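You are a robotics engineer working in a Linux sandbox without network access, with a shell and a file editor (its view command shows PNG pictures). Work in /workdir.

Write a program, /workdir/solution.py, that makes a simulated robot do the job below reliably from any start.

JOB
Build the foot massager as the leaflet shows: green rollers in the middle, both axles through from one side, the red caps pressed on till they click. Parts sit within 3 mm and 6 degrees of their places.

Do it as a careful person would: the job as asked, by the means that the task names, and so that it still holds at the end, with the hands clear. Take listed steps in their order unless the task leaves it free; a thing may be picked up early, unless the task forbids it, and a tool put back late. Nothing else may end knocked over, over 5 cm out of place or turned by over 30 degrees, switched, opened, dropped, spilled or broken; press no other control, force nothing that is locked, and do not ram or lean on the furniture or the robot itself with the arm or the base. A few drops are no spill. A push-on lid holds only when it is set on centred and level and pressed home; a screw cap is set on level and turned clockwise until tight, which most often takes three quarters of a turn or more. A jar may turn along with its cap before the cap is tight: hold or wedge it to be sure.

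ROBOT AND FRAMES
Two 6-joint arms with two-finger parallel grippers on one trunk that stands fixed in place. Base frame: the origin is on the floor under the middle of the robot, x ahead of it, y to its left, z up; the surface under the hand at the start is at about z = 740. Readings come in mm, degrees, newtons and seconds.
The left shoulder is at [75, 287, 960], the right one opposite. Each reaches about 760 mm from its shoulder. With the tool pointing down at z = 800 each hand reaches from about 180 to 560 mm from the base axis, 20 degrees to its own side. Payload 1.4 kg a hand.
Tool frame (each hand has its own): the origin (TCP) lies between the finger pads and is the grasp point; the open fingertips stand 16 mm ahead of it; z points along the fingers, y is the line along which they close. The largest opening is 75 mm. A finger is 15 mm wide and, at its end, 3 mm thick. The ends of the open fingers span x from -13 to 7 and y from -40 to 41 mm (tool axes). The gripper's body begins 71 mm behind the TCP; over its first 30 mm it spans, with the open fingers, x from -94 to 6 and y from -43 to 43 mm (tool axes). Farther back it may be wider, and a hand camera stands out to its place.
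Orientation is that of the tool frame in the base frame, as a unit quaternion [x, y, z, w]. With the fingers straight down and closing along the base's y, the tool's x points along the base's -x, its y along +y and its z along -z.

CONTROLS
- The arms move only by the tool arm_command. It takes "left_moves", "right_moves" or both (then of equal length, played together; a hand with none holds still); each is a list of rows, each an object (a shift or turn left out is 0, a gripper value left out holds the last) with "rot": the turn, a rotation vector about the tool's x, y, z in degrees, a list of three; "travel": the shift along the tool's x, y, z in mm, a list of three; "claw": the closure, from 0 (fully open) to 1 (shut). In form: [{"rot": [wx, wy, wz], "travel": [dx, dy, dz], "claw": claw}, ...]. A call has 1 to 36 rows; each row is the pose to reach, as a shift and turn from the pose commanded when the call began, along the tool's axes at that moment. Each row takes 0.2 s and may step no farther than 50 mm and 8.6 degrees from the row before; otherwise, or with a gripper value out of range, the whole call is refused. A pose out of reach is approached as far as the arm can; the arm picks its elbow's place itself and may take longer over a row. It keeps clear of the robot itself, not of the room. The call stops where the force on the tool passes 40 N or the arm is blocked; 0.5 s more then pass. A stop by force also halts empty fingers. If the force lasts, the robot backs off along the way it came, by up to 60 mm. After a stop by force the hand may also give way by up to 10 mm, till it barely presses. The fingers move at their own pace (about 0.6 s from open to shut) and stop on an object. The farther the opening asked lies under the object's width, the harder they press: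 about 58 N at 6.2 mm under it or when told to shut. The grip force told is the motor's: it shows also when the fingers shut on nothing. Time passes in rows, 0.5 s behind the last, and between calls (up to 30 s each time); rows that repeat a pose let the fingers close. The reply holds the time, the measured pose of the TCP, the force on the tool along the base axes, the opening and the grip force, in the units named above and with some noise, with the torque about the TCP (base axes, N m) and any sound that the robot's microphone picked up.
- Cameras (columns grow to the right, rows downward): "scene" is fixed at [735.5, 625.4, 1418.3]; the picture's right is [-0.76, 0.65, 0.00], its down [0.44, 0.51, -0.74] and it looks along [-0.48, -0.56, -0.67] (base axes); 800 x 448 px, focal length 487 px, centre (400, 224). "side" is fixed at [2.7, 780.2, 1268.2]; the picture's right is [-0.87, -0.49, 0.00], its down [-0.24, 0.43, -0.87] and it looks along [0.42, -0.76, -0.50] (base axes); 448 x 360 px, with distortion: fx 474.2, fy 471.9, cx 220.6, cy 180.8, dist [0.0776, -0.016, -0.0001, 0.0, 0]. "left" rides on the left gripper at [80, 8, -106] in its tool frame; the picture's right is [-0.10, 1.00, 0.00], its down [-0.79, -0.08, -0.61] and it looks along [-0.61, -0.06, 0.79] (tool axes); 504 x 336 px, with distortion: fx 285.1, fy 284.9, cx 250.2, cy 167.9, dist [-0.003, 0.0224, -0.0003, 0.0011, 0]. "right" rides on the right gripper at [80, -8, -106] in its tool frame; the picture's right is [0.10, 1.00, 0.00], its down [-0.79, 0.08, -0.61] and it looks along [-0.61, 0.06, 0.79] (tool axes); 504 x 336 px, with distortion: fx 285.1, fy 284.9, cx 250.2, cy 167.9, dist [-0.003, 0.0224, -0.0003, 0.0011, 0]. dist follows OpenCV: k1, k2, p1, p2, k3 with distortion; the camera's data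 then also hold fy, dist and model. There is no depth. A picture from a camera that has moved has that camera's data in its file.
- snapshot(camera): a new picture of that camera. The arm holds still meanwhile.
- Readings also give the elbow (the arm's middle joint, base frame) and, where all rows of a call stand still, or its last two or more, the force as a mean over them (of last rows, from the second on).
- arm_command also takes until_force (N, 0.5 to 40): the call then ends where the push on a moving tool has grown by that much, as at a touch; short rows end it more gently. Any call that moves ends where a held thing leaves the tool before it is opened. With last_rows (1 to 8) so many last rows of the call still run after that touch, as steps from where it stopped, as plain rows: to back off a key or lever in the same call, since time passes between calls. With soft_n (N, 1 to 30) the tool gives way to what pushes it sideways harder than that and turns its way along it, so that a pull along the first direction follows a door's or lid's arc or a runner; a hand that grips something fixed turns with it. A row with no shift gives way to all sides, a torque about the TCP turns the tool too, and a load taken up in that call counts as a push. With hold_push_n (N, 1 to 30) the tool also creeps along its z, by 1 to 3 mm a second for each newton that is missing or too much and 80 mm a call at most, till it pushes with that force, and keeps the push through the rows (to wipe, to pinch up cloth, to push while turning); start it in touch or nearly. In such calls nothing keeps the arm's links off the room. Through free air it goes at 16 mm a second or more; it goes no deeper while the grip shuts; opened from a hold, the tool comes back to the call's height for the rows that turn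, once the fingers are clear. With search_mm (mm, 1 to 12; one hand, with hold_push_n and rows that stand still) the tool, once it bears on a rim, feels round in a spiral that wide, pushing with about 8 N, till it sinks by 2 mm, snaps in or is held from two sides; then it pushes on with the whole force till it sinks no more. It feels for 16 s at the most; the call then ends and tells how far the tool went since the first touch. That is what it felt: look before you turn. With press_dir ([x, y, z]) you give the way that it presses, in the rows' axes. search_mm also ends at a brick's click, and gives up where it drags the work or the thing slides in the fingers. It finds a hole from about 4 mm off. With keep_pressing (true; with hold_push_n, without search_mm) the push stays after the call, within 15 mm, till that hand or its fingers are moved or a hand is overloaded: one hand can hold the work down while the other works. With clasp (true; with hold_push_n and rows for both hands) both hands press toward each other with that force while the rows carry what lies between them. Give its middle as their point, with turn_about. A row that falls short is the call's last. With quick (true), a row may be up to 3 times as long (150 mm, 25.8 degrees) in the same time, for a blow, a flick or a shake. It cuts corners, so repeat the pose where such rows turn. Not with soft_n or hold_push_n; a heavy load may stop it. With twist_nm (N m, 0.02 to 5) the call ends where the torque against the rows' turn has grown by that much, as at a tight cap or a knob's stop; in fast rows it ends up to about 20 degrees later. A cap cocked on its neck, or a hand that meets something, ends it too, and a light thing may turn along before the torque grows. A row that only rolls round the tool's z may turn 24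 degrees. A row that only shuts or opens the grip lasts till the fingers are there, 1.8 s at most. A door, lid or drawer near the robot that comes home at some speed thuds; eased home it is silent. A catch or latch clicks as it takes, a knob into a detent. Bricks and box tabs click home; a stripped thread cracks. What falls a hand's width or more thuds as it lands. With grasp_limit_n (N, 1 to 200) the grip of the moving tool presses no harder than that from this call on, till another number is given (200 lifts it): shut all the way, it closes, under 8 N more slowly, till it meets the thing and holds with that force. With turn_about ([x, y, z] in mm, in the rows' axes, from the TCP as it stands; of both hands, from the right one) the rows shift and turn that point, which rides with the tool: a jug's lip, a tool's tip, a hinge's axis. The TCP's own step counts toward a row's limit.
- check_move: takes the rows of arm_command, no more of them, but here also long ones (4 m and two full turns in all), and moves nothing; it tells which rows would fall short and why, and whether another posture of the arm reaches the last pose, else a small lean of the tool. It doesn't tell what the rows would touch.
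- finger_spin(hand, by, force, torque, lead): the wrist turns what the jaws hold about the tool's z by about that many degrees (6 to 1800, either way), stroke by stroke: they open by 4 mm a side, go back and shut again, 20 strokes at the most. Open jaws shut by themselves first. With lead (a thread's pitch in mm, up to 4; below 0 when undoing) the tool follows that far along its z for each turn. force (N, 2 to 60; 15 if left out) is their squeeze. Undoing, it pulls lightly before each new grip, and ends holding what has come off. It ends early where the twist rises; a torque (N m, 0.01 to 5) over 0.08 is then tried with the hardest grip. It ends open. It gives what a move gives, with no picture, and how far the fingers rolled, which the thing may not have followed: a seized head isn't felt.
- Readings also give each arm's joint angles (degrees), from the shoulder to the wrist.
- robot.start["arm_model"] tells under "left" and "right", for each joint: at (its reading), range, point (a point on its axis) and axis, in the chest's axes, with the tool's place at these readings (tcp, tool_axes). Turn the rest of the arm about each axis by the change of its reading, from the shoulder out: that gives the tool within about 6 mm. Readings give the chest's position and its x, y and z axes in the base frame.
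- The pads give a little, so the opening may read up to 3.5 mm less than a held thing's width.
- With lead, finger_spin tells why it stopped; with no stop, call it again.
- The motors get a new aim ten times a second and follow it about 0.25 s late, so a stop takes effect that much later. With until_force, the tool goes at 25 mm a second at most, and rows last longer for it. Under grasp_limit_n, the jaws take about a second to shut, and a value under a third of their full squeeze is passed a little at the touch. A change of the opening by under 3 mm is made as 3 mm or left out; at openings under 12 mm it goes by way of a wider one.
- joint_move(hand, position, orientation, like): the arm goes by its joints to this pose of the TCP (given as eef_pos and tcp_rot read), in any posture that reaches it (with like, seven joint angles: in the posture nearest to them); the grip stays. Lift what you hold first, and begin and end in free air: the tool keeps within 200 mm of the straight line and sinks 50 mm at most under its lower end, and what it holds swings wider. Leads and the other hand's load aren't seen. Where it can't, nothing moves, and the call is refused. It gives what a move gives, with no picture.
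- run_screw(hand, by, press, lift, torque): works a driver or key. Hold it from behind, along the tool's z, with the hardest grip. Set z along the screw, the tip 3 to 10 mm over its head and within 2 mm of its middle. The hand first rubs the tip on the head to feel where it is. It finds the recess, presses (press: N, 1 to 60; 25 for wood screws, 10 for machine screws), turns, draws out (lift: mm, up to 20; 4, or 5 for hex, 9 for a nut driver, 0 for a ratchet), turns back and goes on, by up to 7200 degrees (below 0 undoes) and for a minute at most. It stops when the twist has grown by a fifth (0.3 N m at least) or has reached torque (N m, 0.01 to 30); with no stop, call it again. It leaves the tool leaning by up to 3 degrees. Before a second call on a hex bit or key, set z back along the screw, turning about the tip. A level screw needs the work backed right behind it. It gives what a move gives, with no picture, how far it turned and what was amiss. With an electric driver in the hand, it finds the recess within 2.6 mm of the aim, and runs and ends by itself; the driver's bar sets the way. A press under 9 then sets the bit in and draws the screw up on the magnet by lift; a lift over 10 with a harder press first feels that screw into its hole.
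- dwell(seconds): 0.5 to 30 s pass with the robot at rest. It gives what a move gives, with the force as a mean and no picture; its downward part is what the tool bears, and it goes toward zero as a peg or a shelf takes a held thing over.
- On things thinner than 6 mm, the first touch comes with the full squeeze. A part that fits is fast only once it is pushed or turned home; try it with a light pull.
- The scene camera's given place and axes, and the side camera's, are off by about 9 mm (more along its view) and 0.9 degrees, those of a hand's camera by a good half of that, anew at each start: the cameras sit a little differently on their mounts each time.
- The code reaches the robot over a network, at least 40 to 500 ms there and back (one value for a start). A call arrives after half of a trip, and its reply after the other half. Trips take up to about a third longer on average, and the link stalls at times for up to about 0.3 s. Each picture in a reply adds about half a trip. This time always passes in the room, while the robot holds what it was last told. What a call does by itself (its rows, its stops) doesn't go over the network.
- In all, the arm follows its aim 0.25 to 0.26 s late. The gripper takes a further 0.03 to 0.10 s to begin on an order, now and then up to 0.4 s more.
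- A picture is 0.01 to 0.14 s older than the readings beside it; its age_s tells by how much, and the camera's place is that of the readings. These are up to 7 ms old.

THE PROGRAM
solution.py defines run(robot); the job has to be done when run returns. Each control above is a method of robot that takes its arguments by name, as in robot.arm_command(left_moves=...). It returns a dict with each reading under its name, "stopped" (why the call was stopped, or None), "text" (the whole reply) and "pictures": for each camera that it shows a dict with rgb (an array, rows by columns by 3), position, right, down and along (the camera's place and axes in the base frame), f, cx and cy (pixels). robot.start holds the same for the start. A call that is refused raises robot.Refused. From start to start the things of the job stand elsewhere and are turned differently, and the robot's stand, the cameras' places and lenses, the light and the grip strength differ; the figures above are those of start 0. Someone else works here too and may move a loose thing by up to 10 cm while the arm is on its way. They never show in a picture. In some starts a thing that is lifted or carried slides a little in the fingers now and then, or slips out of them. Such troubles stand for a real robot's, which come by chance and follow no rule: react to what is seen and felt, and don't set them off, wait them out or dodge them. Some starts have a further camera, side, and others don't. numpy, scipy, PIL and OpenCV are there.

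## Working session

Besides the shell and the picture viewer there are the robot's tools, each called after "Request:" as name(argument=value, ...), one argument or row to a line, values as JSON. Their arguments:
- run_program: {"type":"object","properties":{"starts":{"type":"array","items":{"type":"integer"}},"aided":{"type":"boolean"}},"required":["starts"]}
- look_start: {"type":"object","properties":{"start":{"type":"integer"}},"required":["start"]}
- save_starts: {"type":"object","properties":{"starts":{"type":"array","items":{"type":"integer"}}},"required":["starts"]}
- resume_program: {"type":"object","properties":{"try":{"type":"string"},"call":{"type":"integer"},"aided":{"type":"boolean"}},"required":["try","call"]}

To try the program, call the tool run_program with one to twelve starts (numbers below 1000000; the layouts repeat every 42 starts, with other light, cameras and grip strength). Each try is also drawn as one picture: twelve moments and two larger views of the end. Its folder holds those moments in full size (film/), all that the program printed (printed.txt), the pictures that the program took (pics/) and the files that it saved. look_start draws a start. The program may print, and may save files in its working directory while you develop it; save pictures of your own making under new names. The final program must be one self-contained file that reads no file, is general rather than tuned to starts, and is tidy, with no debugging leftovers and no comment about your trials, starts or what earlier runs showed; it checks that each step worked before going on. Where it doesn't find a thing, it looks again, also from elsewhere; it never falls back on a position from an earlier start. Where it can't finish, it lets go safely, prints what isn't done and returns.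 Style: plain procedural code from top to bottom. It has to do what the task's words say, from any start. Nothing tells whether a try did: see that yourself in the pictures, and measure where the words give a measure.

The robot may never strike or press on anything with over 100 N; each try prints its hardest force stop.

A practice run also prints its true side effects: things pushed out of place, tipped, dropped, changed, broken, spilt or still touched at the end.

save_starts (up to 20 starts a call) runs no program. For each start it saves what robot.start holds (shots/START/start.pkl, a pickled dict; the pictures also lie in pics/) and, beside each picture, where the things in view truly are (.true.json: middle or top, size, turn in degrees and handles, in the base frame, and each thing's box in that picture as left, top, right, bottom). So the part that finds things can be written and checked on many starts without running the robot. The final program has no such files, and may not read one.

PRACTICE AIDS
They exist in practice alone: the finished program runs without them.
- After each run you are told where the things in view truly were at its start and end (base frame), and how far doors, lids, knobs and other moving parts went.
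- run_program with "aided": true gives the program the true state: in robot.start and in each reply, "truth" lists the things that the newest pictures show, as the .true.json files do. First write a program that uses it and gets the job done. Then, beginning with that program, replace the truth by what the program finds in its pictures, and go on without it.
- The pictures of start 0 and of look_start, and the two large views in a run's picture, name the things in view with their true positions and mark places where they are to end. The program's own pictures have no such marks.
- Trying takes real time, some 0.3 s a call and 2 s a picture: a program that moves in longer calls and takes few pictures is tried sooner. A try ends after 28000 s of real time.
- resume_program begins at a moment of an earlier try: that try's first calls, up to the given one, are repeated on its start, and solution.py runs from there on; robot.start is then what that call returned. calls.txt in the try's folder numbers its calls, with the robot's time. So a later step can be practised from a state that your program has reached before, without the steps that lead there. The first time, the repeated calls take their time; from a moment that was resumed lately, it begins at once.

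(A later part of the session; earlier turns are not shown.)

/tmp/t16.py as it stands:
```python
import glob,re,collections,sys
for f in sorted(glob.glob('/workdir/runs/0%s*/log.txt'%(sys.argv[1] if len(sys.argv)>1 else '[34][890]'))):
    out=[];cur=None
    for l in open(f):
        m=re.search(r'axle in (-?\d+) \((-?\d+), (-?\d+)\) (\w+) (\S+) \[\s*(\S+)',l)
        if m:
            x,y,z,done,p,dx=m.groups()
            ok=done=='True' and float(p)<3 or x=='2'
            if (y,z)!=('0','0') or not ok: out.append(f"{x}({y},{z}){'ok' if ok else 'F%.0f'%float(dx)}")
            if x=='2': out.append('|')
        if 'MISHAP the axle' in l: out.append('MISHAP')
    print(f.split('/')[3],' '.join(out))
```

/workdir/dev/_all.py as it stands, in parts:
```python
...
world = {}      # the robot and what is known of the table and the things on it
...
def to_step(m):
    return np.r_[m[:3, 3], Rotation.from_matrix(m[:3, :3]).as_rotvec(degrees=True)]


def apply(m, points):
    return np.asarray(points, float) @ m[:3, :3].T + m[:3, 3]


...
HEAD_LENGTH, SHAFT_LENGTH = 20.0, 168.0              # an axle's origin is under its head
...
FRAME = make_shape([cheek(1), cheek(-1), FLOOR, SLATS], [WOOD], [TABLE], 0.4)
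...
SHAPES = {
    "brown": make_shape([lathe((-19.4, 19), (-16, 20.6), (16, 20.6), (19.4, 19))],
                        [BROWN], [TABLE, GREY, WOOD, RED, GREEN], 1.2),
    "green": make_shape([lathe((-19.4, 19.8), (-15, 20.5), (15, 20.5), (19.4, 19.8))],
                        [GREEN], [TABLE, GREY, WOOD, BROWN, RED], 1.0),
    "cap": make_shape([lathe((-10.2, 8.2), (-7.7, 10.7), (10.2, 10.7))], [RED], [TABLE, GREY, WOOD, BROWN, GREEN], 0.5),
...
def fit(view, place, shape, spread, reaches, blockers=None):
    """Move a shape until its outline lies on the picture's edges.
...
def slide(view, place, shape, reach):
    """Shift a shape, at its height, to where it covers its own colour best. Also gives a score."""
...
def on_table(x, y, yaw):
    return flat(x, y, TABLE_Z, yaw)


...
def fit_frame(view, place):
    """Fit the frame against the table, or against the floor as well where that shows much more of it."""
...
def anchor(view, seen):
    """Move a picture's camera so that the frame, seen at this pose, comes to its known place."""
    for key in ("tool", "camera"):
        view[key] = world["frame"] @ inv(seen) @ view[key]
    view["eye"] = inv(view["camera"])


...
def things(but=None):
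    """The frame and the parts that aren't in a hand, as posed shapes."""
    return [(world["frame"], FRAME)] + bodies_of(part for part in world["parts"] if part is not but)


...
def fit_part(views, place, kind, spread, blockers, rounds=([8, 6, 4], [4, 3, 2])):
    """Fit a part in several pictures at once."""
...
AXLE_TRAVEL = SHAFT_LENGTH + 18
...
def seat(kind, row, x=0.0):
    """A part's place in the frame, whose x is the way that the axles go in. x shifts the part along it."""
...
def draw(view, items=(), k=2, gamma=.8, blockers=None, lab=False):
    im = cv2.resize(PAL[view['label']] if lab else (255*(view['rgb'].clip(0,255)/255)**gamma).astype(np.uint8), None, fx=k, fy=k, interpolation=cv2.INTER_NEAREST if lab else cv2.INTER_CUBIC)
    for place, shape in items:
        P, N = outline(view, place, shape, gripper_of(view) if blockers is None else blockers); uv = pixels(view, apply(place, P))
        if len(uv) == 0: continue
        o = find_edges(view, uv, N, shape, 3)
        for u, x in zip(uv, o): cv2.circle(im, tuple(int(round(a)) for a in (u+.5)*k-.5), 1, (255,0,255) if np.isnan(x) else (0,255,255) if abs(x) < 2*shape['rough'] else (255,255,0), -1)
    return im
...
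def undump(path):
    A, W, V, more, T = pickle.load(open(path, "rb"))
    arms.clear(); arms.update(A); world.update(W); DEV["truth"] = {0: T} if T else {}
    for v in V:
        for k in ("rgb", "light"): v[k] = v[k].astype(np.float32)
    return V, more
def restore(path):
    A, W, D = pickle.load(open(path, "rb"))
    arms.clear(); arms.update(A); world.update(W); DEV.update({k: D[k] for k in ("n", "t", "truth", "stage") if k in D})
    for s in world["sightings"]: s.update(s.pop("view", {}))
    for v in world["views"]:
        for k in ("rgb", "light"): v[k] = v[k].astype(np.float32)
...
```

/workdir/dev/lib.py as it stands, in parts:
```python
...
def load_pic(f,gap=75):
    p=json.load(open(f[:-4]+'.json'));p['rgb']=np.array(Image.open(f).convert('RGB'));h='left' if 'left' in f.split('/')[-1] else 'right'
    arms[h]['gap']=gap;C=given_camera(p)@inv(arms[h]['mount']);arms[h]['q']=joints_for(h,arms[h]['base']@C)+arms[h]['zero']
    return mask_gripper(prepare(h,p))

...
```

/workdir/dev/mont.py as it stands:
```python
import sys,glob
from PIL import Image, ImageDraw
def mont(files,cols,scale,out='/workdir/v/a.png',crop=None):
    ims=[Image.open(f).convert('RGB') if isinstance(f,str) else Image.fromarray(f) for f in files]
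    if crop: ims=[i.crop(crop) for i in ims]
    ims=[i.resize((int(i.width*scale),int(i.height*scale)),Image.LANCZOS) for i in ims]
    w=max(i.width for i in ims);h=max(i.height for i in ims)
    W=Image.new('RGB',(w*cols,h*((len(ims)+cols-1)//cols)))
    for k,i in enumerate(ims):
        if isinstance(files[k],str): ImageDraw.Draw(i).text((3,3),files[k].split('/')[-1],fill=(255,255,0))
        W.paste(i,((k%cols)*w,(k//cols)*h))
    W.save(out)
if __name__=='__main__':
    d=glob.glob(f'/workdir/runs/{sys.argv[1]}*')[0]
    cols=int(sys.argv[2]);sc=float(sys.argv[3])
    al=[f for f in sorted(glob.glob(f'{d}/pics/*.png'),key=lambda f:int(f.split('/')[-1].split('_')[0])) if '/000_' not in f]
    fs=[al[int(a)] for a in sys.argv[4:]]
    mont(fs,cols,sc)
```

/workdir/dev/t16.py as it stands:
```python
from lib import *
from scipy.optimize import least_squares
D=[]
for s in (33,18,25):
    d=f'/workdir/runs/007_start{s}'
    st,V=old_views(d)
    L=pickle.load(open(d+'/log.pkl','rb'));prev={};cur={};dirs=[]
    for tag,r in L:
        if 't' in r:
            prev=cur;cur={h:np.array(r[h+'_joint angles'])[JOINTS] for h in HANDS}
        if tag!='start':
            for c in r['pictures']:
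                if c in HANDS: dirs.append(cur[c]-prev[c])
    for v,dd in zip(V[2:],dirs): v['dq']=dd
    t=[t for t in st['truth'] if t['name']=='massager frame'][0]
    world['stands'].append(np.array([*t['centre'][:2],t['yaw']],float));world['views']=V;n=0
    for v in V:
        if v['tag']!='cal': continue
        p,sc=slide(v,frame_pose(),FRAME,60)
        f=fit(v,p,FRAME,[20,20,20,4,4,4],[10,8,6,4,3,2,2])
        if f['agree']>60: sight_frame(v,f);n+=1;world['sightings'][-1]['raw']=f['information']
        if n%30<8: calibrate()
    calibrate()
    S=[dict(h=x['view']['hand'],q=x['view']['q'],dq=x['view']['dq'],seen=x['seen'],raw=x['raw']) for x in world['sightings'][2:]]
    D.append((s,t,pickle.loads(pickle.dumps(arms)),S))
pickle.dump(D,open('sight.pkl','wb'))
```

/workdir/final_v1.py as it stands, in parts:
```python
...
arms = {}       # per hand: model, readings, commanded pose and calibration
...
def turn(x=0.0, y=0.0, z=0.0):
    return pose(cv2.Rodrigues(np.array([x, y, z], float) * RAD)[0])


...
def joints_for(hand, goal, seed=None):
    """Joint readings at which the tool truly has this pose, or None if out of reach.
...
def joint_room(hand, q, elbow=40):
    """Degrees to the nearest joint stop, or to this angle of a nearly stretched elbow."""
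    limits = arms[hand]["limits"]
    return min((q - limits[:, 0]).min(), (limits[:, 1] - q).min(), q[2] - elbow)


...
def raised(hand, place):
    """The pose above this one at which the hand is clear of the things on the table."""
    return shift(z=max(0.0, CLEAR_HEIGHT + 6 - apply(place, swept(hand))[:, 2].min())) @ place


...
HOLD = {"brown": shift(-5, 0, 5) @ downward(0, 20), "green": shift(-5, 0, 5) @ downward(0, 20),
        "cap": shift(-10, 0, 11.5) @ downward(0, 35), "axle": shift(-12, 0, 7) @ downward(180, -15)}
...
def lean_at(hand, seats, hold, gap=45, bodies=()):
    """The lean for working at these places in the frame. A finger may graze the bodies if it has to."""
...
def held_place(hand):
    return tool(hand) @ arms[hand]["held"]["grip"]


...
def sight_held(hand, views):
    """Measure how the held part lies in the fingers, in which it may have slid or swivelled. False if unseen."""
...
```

```bash
cd /workdir && cat src/c_vision.py; cat runs/045_start94/solution.py | head -40
```

```text
# ---------------------------------------------------------------- pictures

def prepare(hand, given):
    """Balance a picture on the blue of the table and sort its pixels by colour."""
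    arm = arms[hand]
    rgb = np.asarray(given["rgb"], np.float32)
    smooth = cv2.GaussianBlur(rgb, (0, 0), 0.9) + 2
    red, blue = np.log(smooth[..., 0] / smooth[..., 1]), np.log(smooth[..., 2] / smooth[..., 1])
    lit = smooth[..., 1] > 45
    if "cast" in arm:
        table = lit & (np.hypot(red - arm["cast"][0], blue - arm["cast"][1]) < 0.08)
    else:
        table = lit & (blue - red > np.percentile((blue - red)[lit], 96) - 0.1)
    if "cast" not in arm or table.mean() > 0.15:
        found = np.array([np.median(red[table]), np.median(blue[table]), np.median(smooth[..., 1][table])])
        arm["cast"] = 0.7 * arm.get("cast", found) + 0.3 * found
    red_cast, blue_cast = arm["cast"][0] + 0.19, arm["cast"][1] - 0.18
    red, blue = red - red_cast, blue - blue_cast
    label = np.full(red.shape, GREY, np.uint8)
    label[(blue - red > 0.2) & (blue > 0.05)] = TABLE
    label[(red - blue > 0.3) & (red > 0.05)] = WOOD
    label[(red > 0.12 - 0.52 * blue) & (red > 0.24) & (blue < -0.05)] = BROWN
    label[red > 0.58 - 0.25 * blue] = RED
    label[(red < -0.16) & (blue < -0.22)] = GREEN
    label[smooth.max(axis=2) < 18] = DARK
    q = inverse(hand, given_camera(given) @ inv(arm["mount"]), arm["q"])
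    return aim(dict(hand=hand, label=label, q=arm["q"] if q is None else q + arm["play"],
                    fingers=fingers(arm["gap"]),
                    rgb=rgb * np.exp([-red_cast, 0, -blue_cast]).astype(np.float32),
                    light=smooth[..., 1] / np.float32(arm["cast"][2]),
                    focus=np.array([given["f"], given.get("fy", given["f"])]),
                    centre=np.array([given["cx"], given["cy"]]), dist=np.array(given.get("dist", np.zeros(5)))))


def aim(view):
    """Work out from the present calibration where a picture was taken."""
    view["tool"] = tool(view["hand"], view["q"])
    view["camera"] = view["tool"] @ mount(view["hand"])
    view["eye"] = inv(view["camera"])
    return view


def mask_gripper(view):
    """Mark the hand's own fingers, whose glossy faces mirror the table."""
    own = area(view, view["tool"], view["fingers"]) | area(view, view["tool"], PALM)
    view["label"][(cv2.erode(own, np.ones((3, 3), np.uint8)) > 0) & (view["label"] == TABLE)] = GREY
    view["gripper"] = cv2.dilate(own, np.ones((9, 9), np.uint8)) > 0
    return view


def snap(hand):
    return mask_gripper(prepare(hand, world["robot"].snapshot(camera=hand)["pictures"][hand]))


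def pixels(view, points):
    points = apply(view["eye"], points)
    depth = np.maximum(points[..., 2], 5.0)
    x, y = points[..., 0] / depth, points[..., 1] / depth
    k1, k2, p1, p2, k3 = view["dist"]
    r = np.minimum(x * x + y * y, 1.5)
    scale = 1 + r * (k1 + r * (k2 + r * k3))
    return np.stack([x * scale + 2 * p1 * x * y + p2 * (r + 2 * x * x),
                     y * scale + p1 * (r + 2 * y * y) + 2 * p2 * x * y], -1) * view["focus"] + view["centre"]


def lookup(image, uv, outside=0):
    """Values of an image at the nearest pixels."""
    column, row = np.round(uv[..., 0]).astype(int), np.round(uv[..., 1]).astype(int)
    inside = (column >= 0) & (column < image.shape[1]) & (row >= 0) & (row < image.shape[0])
    return np.where(inside, image[row * inside, column * inside], outside)


def area(view, place, shape):
    """The pixels that a shape covers."""
    covered = np.zeros(view["label"].shape, np.uint8)
    for corners, _ in shape["solids"]:
        uv = np.round(np.clip(pixels(view, apply(place, corners)), -9999, 9999)).astype(np.int32)
        cv2.fillConvexPoly(covered, cv2.convexHull(uv), 1)
    return covered


def coloured(view, place, shape, blockers):
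    """The share of a shape's pixels, apart from those of the blockers, that have its colour."""
    own = (area(view, place, shape) > 0) & ~view["gripper"]
    for blocker in blockers:
        own &= area(view, *blocker) == 0
    return np.isin(view["label"][own], shape["inside"]).sum() / (own.sum() + 20)


def hidden(view, points, blockers):
    """Which points lie behind one of the posed shapes."""
    behind = np.zeros(len(points), bool)
    for place, shape in blockers:
        origin = apply(inv(place), view["camera"][:3, 3])
        rays = apply(inv(place), points) - origin
        for _, planes in shape["solids"]:
            rate = rays @ planes[:, :3].T + 1e-9
            crossing = (1.2 - planes[:, :3] @ origin - planes[:, 3]) / rate
            behind |= np.where(rate < 0, crossing, 0).max(1) < np.where(rate > 0, crossing, 1).min(1)
    return behind


# ---------------------------------------------------------------- fitting outlines

NUDGES = np.array([to_pose(0.01 * row) for row in np.vstack([np.zeros(6), np.eye(6)])])
VIEW_ERROR = np.diag(np.square([0.7, 0.7, 0.7, 0.15, 0.15, 0.15]))


def outline(view, place, shape, blockers=()):
    """The visible points of a shape's outline, in its own frame, with their normals in the picture."""
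    hulls = []
    for corners, _ in shape["solids"]:
        uv = pixels(view, apply(place, corners))
        order = cv2.convexHull(uv.astype(np.float32), returnPoints=False)[:, 0]
        edge = np.roll(uv[order], -1, 0) - uv[order]
        length = np.maximum(norm(edge, axis=1), 1e-6)
        hulls.append((corners[order], uv[order], length, edge[:, ::-1] * [1, -1] / length[:, None]))
    points, normals = [], []
    for i, (corners, _, length, normal) in enumerate(hulls):
        ends = np.cumsum(length)
        along = np.arange(0, ends[-1], max(3.0, ends[-1] / 400))
        k = np.searchsorted(ends, along)
        share = ((ends[k] - along) / length[k])[:, None]
        point = corners[k] * share + np.roll(corners, -1, 0)[k] * (1 - share)
        beyond = pixels(view, apply(place, point)) + 2 * normal[k]
        keep = np.ones(len(k), bool)
        for j, (_, uv, _, out) in enumerate(hulls):
            if j != i:
                keep &= (beyond @ out.T - (uv * out).sum(1)).max(1) > 1
        points.append(point[keep])
        normals.append(normal[k][keep])
    points, normals = np.concatenate(points), np.concatenate(normals)
    placed = apply(place, points)
    keep = ~hidden(view, placed, blockers) & (lookup(view["light"], pixels(view, placed)) > 0)
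    return points[keep], normals[keep]


def find_edges(view, uv, normals, shape, reach):
    """Along each normal, the offset of the nearest change from an inside to an outside colour."""
    steps = np.arange(-reach - 4, reach + 4.1, 0.5)
    lines = (uv[:, None] + steps[:, None] * normals[:, None]).astype(np.float32)
    label = lookup(view["label"], lines, 255)
    count = len(steps) - 16
    within, without = np.isin(label, shape["inside"]), np.isin(label, shape["outside"])
    votes = np.minimum(sum(within[:, i:i + count].astype(int) for i in range(1, 6)),
                       sum(without[:, i:i + count].astype(int) for i in range(11, 16)))
    sharp = sum(within[:, i:i + count].astype(int) + without[:, 16 - i:16 - i + count] for i in range(1, 8))
    score = np.where(votes >= 4, sharp - 4 * abs(steps[8:-8]) / reach, -9)
    best = score.argmax(1)
    rows = np.arange(len(uv))
    colour = cv2.remap(view["rgb"], lines[..., 0], lines[..., 1], cv2.INTER_LINEAR)
    window = colour[rows[:, None], best[:, None] + np.arange(2, 15)]
    window = window - 0.85 * window.mean(2, keepdims=True)
    first, last = window[:, :2].mean(1, keepdims=True), window[:, -2:].mean(1, keepdims=True)
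    share = ((window - last) * (first - last)).sum(2) / (((first - last) ** 2).sum(2) + 1e-6)
    offset = steps[best + 3] - 0.25 + 0.5 * np.clip(share[:, 1:-1], -0.2, 1.2).sum(1)
    return np.where(score[rows, best] > -9, offset, np.nan)


def clearance(points, bodies):
    """Roughly the least distance from these points to the posed shapes."""
    least = 50.0
    for place, shape in bodies:
        local = apply(inv(place), points)
        for corners, planes in shape["solids"]:
            near = local[((local > corners.min(0) - least) & (local < corners.max(0) + least)).all(1)]
            least = (near @ planes[:, :3].T + planes[:, 3]).max(1).min(initial=max(least, 0))
            if least <= 0:
                return 0.0
    return least


def gripper_of(view):
    return [(view["tool"], view["fingers"]), (view["tool"], PALM)]


def fit(view, place, shape, spread, reaches, blockers=None):
    """Move a shape until its outline lies on the picture's edges.

    spread says how far it may move along and about its own axes, reaches how many pixels away
    edges are sought in each round. Gives the pose, the number of outline points that lie on an
    edge, their share beside those that the colours contradict and the pose's information matrix.
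    """
    blockers = gripper_of(view) if blockers is None else blockers
    prior, stiff = place, np.diag(1 / np.square(spread))
    for reach in reaches:
        points, normals = outline(view, place, shape, blockers)
        uv = pixels(view, apply(place, points))
        offset = find_edges(view, uv, normals, shape, reach) if len(points) else np.array([])
        seen = ~np.isnan(offset)
        wrong = (np.isin(lookup(view["label"], uv - 3 * normals), shape["outside"])
                 | np.isin(lookup(view["label"], uv + 4 * normals), shape["inside"]))
        if seen.sum() < 6:
            return dict(place=prior, agree=0, share=0.0, information=np.zeros((6, 6)))
        points, normals = points[seen], normals[seen]
        target = (uv[seen] * normals).sum(1) + offset[seen]
        scale = max(shape["rough"], reach / 5)
        for _ in range(4):
            now = (pixels(view, apply_each(place @ NUDGES, points)) * normals).sum(2)
            slope, error = (now[1:] - now[0]) / 0.01, target - now[0]
            weight = 1 / (1 + (error / scale) ** 2) / (2.5 * scale) ** 2
            information = (slope * weight) @ slope.T
            pull = slope @ (error * weight) - stiff @ to_step(inv(prior) @ place)
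            place = place @ to_pose(np.linalg.solve(information + stiff, pull))
    near = abs(error) < 2 * scale
    wrong[seen] = ~near
    return dict(place=place, agree=near.sum(), share=near.sum() / (near.sum() + wrong.sum()), information=information)


def fuse(place, spread, fits):
    """Join fits that began at the same pose, allowing for an error in each camera's place."""
    stiff = np.diag(1 / np.square(spread))
    total, pull = stiff.copy(), np.zeros(6)
    for found in fits:
        soften = inv(np.eye(6) + found["information"] @ VIEW_ERROR)
        total += soften @ found["information"]
        pull += soften @ (found["information"] + stiff) @ to_step(inv(place) @ found["place"])
    return place @ to_pose(np.linalg.solve(total, pull))


def slide(view, place, shape, reach):
    """Shift a shape, at its height, to where it covers its own colour best. Also gives a score."""
    body = area(view, place, shape)
    if body.sum() < 20:
        return place, -np.inf
    rim = cv2.dilate(body, np.ones((11, 11), np.uint8)) - body
    x, y, width, height = cv2.boundingRect(body + rim)
    own = (np.isin(view["label"], shape["inside"]) & ~view["gripper"]).astype(np.float32)
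    foreign = (np.isin(view["label"], shape["outside"]) & ~view["gripper"]).astype(np.float32)
    score = 0
    for image, stencil in ((0.5 * own - foreign, body), (0.5 * (foreign - own), rim)):
        image = np.pad(image, reach)[y:y + height + 2 * reach, x:x + width + 2 * reach]
        score = score + cv2.matchTemplate(image, stencil[y:y + height, x:x + width].astype(np.float32), cv2.TM_CCORR)
    row, column = np.unravel_index(score.argmax(), score.shape)
    ray = apply(view["eye"], place[:3, 3])
    ray[:2] += (np.array([column, row]) - reach) / view["focus"] * ray[2]
    ray = view["camera"][:3, :3] @ ray
    origin = view["camera"][:3, 3]
    return pose(place[:3, :3], origin + ray * (place[2, 3] - origin[2]) / ray[2]), score.max() / body.sum()


import pickle
def run(robot):
    out=[robot.start]
    for c in ("scene","left","right"):
        r=robot.snapshot(camera=c); out.append(r)
        for t in r.get("truth",[]):
            if 'axle' in t['name'] and 'cap' not in t['name'] or 'frame' in t['name']: print(c,t)
    print(r['text'])
    pickle.dump(out,open('snaps.pkl','wb'))
```

```bash
cd /workdir && cat > /tmp/v2.py <<'E'
import sys;sys.path.insert(0,'/workdir/dev')
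from lib import *
restore('/workdir/runs/044_start94/state_placed.pkl');world['failures']=0
d='/workdir/runs/043_start94/pics/'
F=on_table(449,-58,-114);world['frame']=F
world['parts']=[]
V={}
for n in (258,267,269,271,287,298,313,329,345,363,377,395,409):
    v=load_pic(d+f'{n}_right.png')
    f=fit_frame(v,F)
    if not f['score']: f=fit_frame(v,slide(v,F,FRAME,50)[0])
    f=fit(v,f['place'],f['shape'],[20,20,20,4,4,4],[6,4,3,2])
    print(n,f['agree'],round(f['share'],2),to_step(inv(F)@f['place']), 'cam', apply(inv(f['place']),v['camera'][:3,3]))
    anchor(v,f['place']);V[n]=v
ims=[]
def tip(p): return apply(inv(F)@p,(SHAFT_LENGTH,0,0))
for ns,x in (((267,269),8-AXLE_TRAVEL),((267,),8-AXLE_TRAVEL),((269,),8-AXLE_TRAVEL),((269,271),8-AXLE_TRAVEL),((271,),8-AXLE_TRAVEL),((287,),-168),((298,),-168),((313,),-168),((329,),-168),((345,),-168),((363,),-168),((377,),-168),((395,),-168)):
    vs=[V[n] for n in ns]
    g=F@seat('axle',1,x)
    r=fit_part(vs,g,'axle',[3,1.5,3,.01,3,1.2],things(),([12,8,5],[4,3,2]))
    print(ns,r['agree'],round(r['share'],2),r['sure'],'tip',tip(r['place']),'head',apply(inv(F),r['place'][:3,3]))
    if ns in ((267,269),(287,)):
        for v in vs: ims.append(draw(v,[(F,FRAME),(r['place'],SHAPES['axle'])],k=3))
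Image.fromarray(np.vstack([np.hstack(ims[:2]),np.hstack([ims[2],ims[2]*0])])).resize((2016,1344)).save('/tmp/a.png')
E
python3 /tmp/v2.py
```

```text
258 125 0.92 [ 3.25 -1.7  -0.55  0.01  0.17 -0.18] cam [  13.42 -198.52  264.14]
267 137 0.88 [ 3.27 -1.55 -0.7   0.15 -0.03 -0.25] cam [ -21.67 -211.19  250.83]
269 115 0.98 [ 3.59  0.02 -0.77 -0.37  0.11 -0.4 ] cam [  52.49 -109.88  286.76]
271 119 1.0 [ 4.7   0.1  -0.12 -0.14 -0.06 -0.46] cam [151.04 -54.85 298.97]
287 118 1.0 [ 6.09  0.48 -0.27 -0.13 -0.09 -1.  ] cam [150.84 -53.53 299.07]
298 125 1.0 [ 6.01  0.3  -0.26 -0.15 -0.07 -0.98] cam [151.05 -53.59 299.2 ]
313 117 1.0 [ 7.06  0.41 -0.49 -0.12  0.01 -1.29] cam [150.36 -52.57 299.55]
329 122 1.0 [ 9.    0.79 -0.56 -0.11 -0.08 -2.12] cam [149.94 -50.76 299.5 ]
345 122 1.0 [ 9.27  0.72 -0.6  -0.15 -0.03 -2.21] cam [149.69 -50.66 299.85]
363 123 1.0 [10.18  0.66 -0.65 -0.16 -0.05 -2.7 ] cam [149.3  -49.58 300.11]
377 119 1.0 [11.63  0.94 -0.59 -0.06 -0.11 -3.33] cam [148.74 -47.73 300.11]
395 123 0.99 [12.54  0.91 -0.59 -0.1  -0.1  -3.6 ] cam [148.13 -47.27 300.31]
409 112 0.91 [11.31  0.36 -0.76 -0.08  0.23 -3.5 ] cam [  51.28 -174.64  263.21]
(267, 269) 144 0.97 2 tip [-83.14  31.82  33.87] head [-251.13   33.57   34.18]
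(267,) 65 0.98 1 tip [-85.36  33.68  32.58] head [-253.35   33.2    34.93]
(269,) 76 0.94 1 tip [-83.74  33.31  30.63] head [-251.72   33.76   33.23]
(269, 271) 135 0.96 2 tip [-83.5   31.19  33.86] head [-251.48   33.46   33.51]
(271,) 58 0.98 1 tip [-84.67  31.66  31.41] head [-252.65   33.14   33.03]
(287,) 54 0.93 1 tip [-76.6   33.68  37.25] head [-244.55   31.72   33.99]
(298,) 53 0.93 1 tip [-74.69  31.14  31.55] head [-242.69   31.45   30.89]
(313,) 56 0.97 1 tip [-76.07  34.58  38.14] head [-244.01   32.5    34.16]
(329,) 55 0.95 1 tip [-76.14  34.12  37.76] head [-244.07   31.89   33.49]
(345,) 55 0.95 1 tip [-76.48  32.59  35.49] head [-244.46   31.16   33.26]
(363,) 54 0.93 1 tip [-75.49  32.54  35.01] head [-243.45   31.16   31.66]
(377,) 54 0.93 1 tip [-75.74  33.53  36.72] head [-243.68   31.53   32.41]
(395,) 52 0.91 1 tip [-76.65  30.3   32.72] head [-244.65   29.75   32.06]
```

View /tmp/a.png

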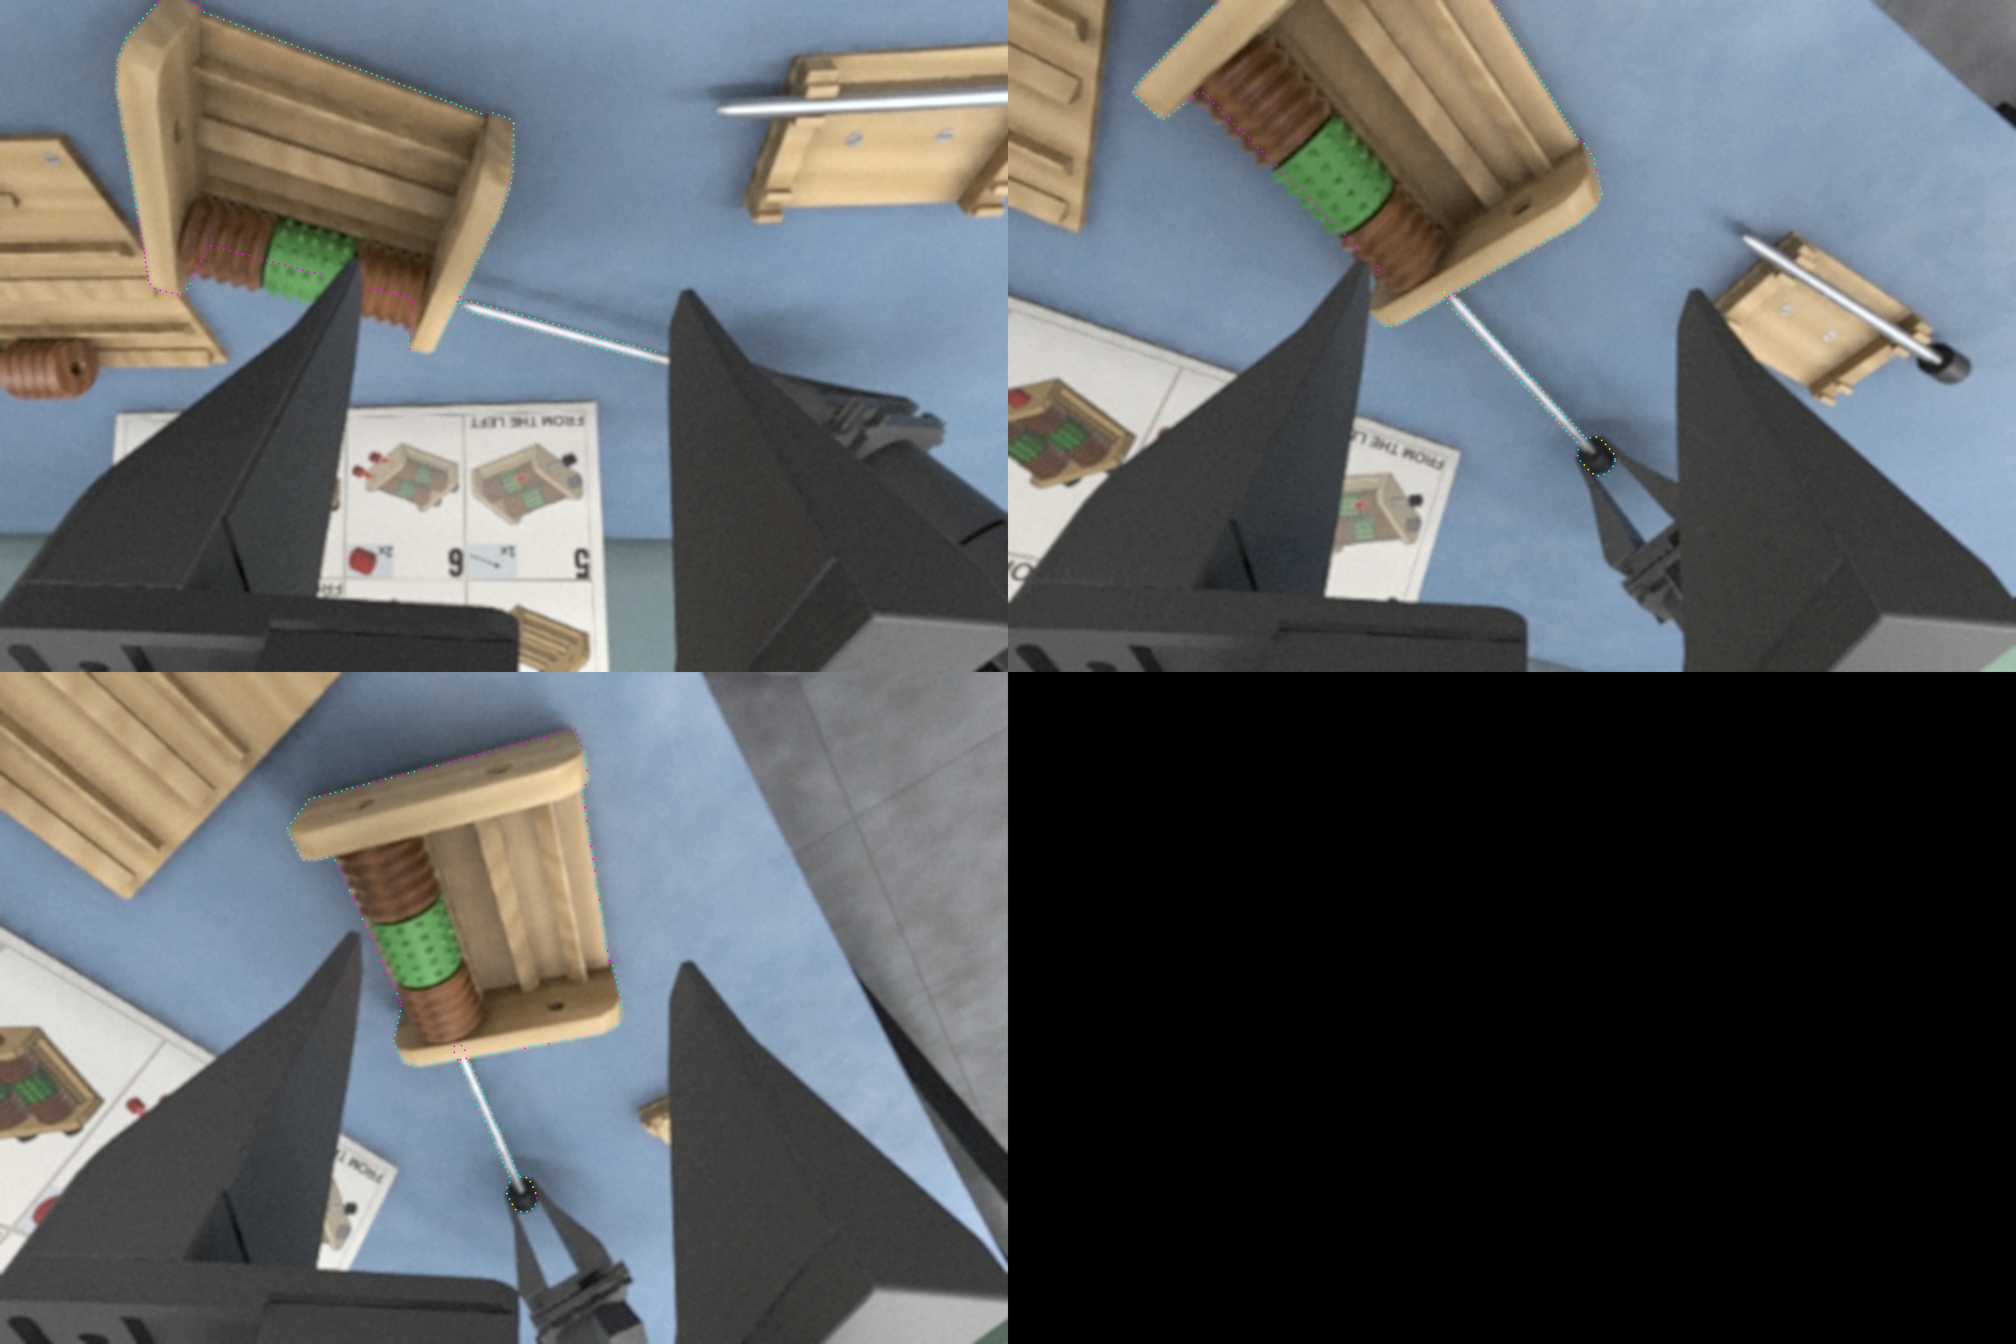

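```bash
cd /workdir && cat > solution.py <<'E'
import numpy as np
def run(robot):
    r=robot.snapshot(camera="scene")
    T=r.get("truth",[])
    F=[t for t in T if 'frame' in t['name']][0]
    for t in T:
        if 'axle' in t['name'] and 'cap' not in t['name'] or 'frame' in t['name']: print(t)
    print(r['text'])
E
```

```text
(no output)
```

Request:
resume_program(
  try="043_start94",
  call=249,
  aided=true,
)

```text
start 94: the program ran to its end; ended at 398 s after 1 calls; force stops 0; side effects: fr axle1 is still touched; picture: runs/046_start94/film.png
truly, at the start (base frame, mm): massager frame middle [487.0, -1.0, 767.0], turned -104.0 degrees; ribbed roller middle [576.0, -220.0, 772.0], turned 65.0 degrees; studded roller middle [576.0, -360.0, 772.0], turned -96.0 degrees; ribbed roller middle [501.0, -290.0, 772.0], turned -145.0 degrees; ribbed roller middle [501.0, -360.0, 772.0], turned -158.0 degrees; studded roller middle [501.0, -220.0, 772.0], turned -12.0 degrees; ribbed roller middle [576.0, -290.0, 772.0], turned -96.0 degrees; steel axle middle [404.0, 221.0, 760.0], turned 0.0 degrees; steel axle middle [458.0, 221.0, 760.0], turned 0.0 degrees; axle cap middle [441.0, -261.0, 761.0], turned 90.0 degrees; axle cap middle [441.0, -321.0, 761.0], turned 90.0 degrees
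truly, at the end (base frame, mm): massager frame middle [449.0, -58.0, 767.0], turned -114.0 degrees; ribbed roller middle [496.0, -34.0, 774.0], turned 156.0 degrees; studded roller middle [576.0, -360.0, 772.0], turned -96.0 degrees; ribbed roller middle [462.0, -111.0, 773.0], turned -24.0 degrees; ribbed roller middle [501.0, -360.0, 772.0], turned -158.0 degrees; studded roller middle [479.0, -72.0, 773.0], turned 156.0 degrees; ribbed roller middle [576.0, -290.0, 772.0], turned -96.0 degrees; steel axle middle [404.0, 221.0, 760.0], turned 0.0 degrees; steel axle middle [543.0, 71.0, 775.0], turned -25.0 degrees; axle cap middle [441.0, -261.0, 761.0], turned 90.0 degrees; axle cap middle [441.0, -321.0, 761.0], turned 90.0 degrees; leaflet middle [775.0, -109.0, 873.0], turned -88.0 degrees
{'name': 'massager frame', 'centre': [449.0, -58.0, 767.0], 'size': [152.0, 140.0, 54.0], 'yaw': -114.0, 'tilt': 0, 'foot_top_z': [740.0, 794.0]}
{'name': 'steel axle', 'centre': [404.0, 221.0, 760.0], 'size': [22.0, 22.0, 188.0], 'yaw': 0.0, 'tilt': 90, 'foot_top_z': [747.0, 773.0]}
{'name': 'steel axle', 'centre': [543.0, 71.0, 775.0], 'size': [22.0, 22.0, 188.0], 'yaw': -25.0, 'tilt': 89, 'foot_top_z': [759.0, 791.0]}
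taken
```

```bash
cd /workdir && cp final_v1.py solution.py && cat > /tmp/v3.py <<'E'
import sys;sys.path.insert(0,'/workdir/dev')
from lib import *
restore('/workdir/runs/044_start94/state_placed.pkl');world['failures']=0
V,more=undump('/workdir/runs/044_start94/d270_held.pkl')
d='/workdir/runs/043_start94/pics/'
hand='left';held=arms[hand]['held'];g0=held['grip'].copy()
print('grip vs nominal',to_step(HOLD['axle']@g0))
ims=[]
for n,F in ((258,on_table(449,-58,-114)),(409,on_table(446,-66,-117.3))):
    world['frame']=F;held['grip']=g0.copy()
    near = seat("axle", -1, -AXLE_TRAVEL)
    g=raised(hand, F @ near @ turn(x=lean_at(hand, [near], HOLD["axle"])) @ inv(held["grip"]))
    arms[hand]['q']=joints_for(hand,g)
    v=load_pic(d+f'{n}_right.png')
    f=fit_frame(v,F)
    if not f['score']: f=fit_frame(v,slide(v,F,FRAME,50)[0])
    f=fit(v,f['place'],f['shape'],[20,20,20,4,4,4],[6,4,3,2]);anchor(v,f['place'])
    p0=held_place(hand)
    print(n,sight_held(hand,[v]), 'tip',apply(inv(F)@p0,(168,0,0)),apply(inv(F)@held_place(hand),(168,0,0)))
    ims.append(draw(v,[(p0,SHAPES['axle']),(held_place(hand),SHAPES['axle'])],k=2))
Image.fromarray(np.hstack(ims)).save('/tmp/a.png')
# reach with droop
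for droop in (-12,-8,-4,0,4,8,12,17,22):
    grip=turn(y=droop*np.sign(g0[1,1]))@g0;held['grip']=grip
    out=[]
    for row in (1,-1):
        lean = lean_at(hand, [seat("axle", row, x) for x in (-AXLE_TRAVEL, 5)], HOLD["axle"])
        g=F@seat('axle',row,-AXLE_TRAVEL)@turn(x=lean)@inv(grip)
        q=joints_for(hand,raised(hand,g));out.append((lean,None if q is None else round(joint_room(hand,q),1)))
    print(droop,out)
E
python3 /tmp/v3.py
```

```text
grip vs nominal [-0.13 -0.    0.39  0.   -0.   -0.  ]
[103 200s] held seen 0 1 42 1.00 1 [ 0.52 -0.31 -1.78  0.    0.51  0.39]
258 True tip [-94.   -33.    93.16] [-93.49 -31.72  90.03]
[103 200s] held seen 0 1 46 1.00 1 [ 1.   -2.58 -4.56  0.03  6.19 -1.64]
409 True tip [-94.   -33.    98.41] [-94.05 -33.85  74.59]
-12 [(24, np.float64(20.0)), (16, np.float64(34.1))]
-8 [(24, np.float64(15.9)), (16, np.float64(31.0))]
-4 [(24, np.float64(11.1)), (16, np.float64(27.7))]
0 [(24, np.float64(5.3)), (16, np.float64(23.9))]
4 [(24, None), (16, np.float64(19.6))]
8 [(24, None), (16, np.float64(14.7))]
12 [(32, np.float64(4.1)), (16, np.float64(8.9))]
17 [(32, None), (16, None)]
22 [(32, None), (16, None)]
```

View /tmp/a.png

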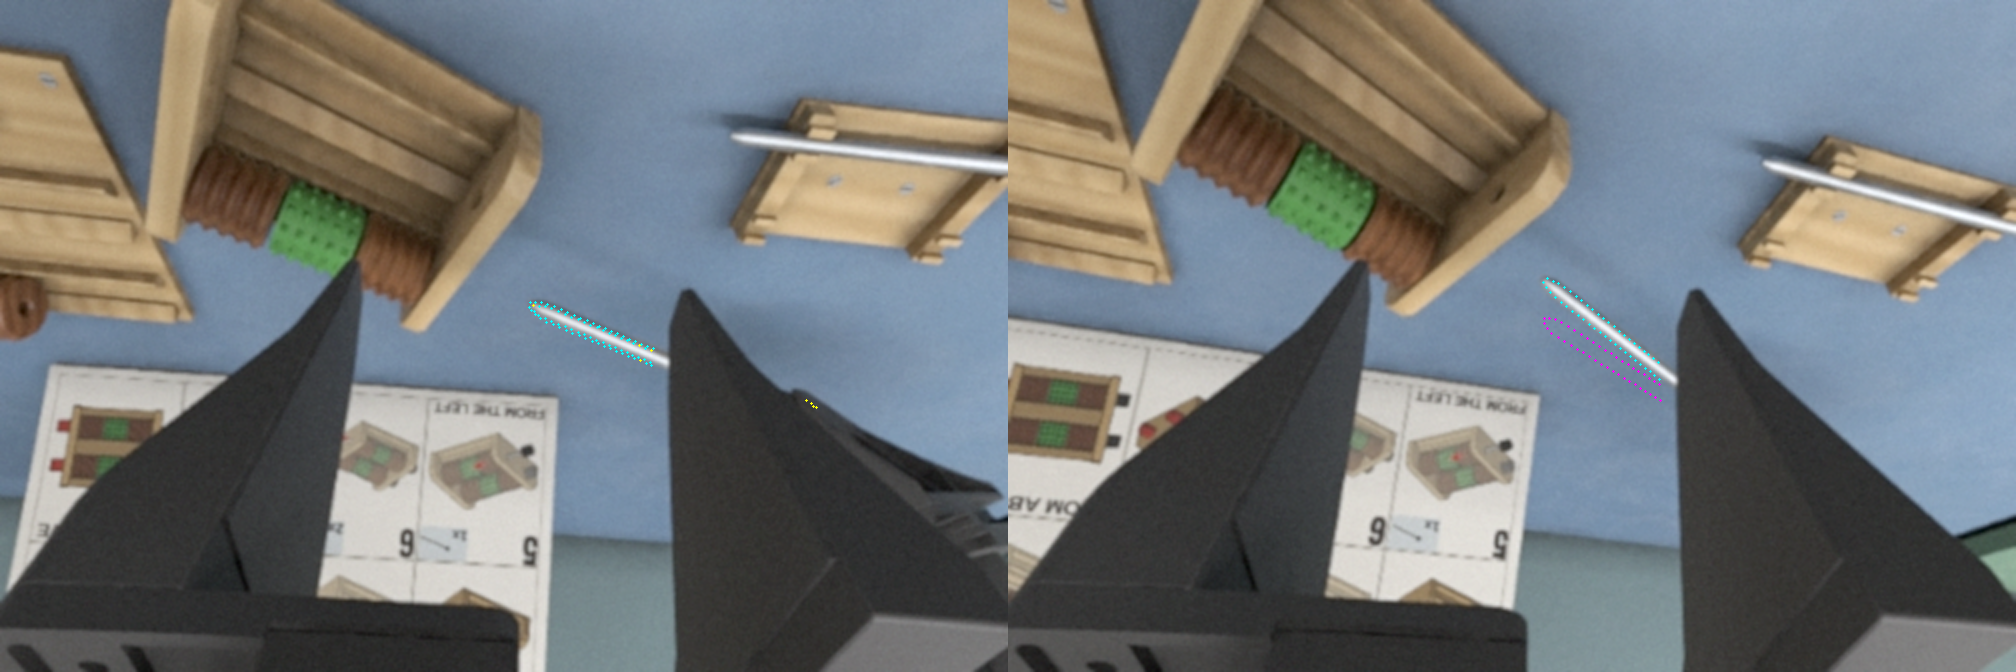

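```bash
cd /workdir && python3 /tmp/t16.py '[34][0-9]' | grep -v -e '| |$' -e '[0-9] $' -e '[0-9] |$' | cut -c1-260; python3 /tmp/t16.py '[34][0-9]' | grep -o '|' | wc -l; df -h /workdir | tail -1
```

```text
038_start15 -58(0,0)F-8 -58(0,-2)ok -18(0,0)F-5 -18(0,-2)F-4 -18(0,2)F-4 -18(2,0)F-3 -18(-2,0)F-5 -18(0,-4)ok |
038_start9 MISHAP MISHAP
039_start10 -58(0,0)F-4 -58(0,-2)ok -18(0,0)F-4 -18(0,-2)F-3 -18(0,2)F-2 -18(2,0)F-2 -18(-2,0)F-3 -18(0,-4)F-3 -18(3,-2)ok | -157(0,0)F-7 -157(0,-2)F-8 -157(0,2)ok |
039_start23 -157(0,0)F-10 -157(0,-2)F-9 -157(0,2)ok -58(0,0)F-8 -58(0,-2)ok | -157(0,0)F-8 -157(0,-2)F-8 -157(0,2)ok |
040_start12 | -157(0,0)F-8 -157(0,-2)F-8 -157(0,2)ok |
041_start35 | -157(0,0)F-9 -157(0,-2)F-9 -157(0,2)ok |
041_start5 | -18(0,0)F-7 -18(0,-2)F-5 -18(0,2)ok |
042_start43 | -157(0,0)F-10 -157(0,-2)ok |
92
/dev/vda        252G   14G   69G  17% /
```

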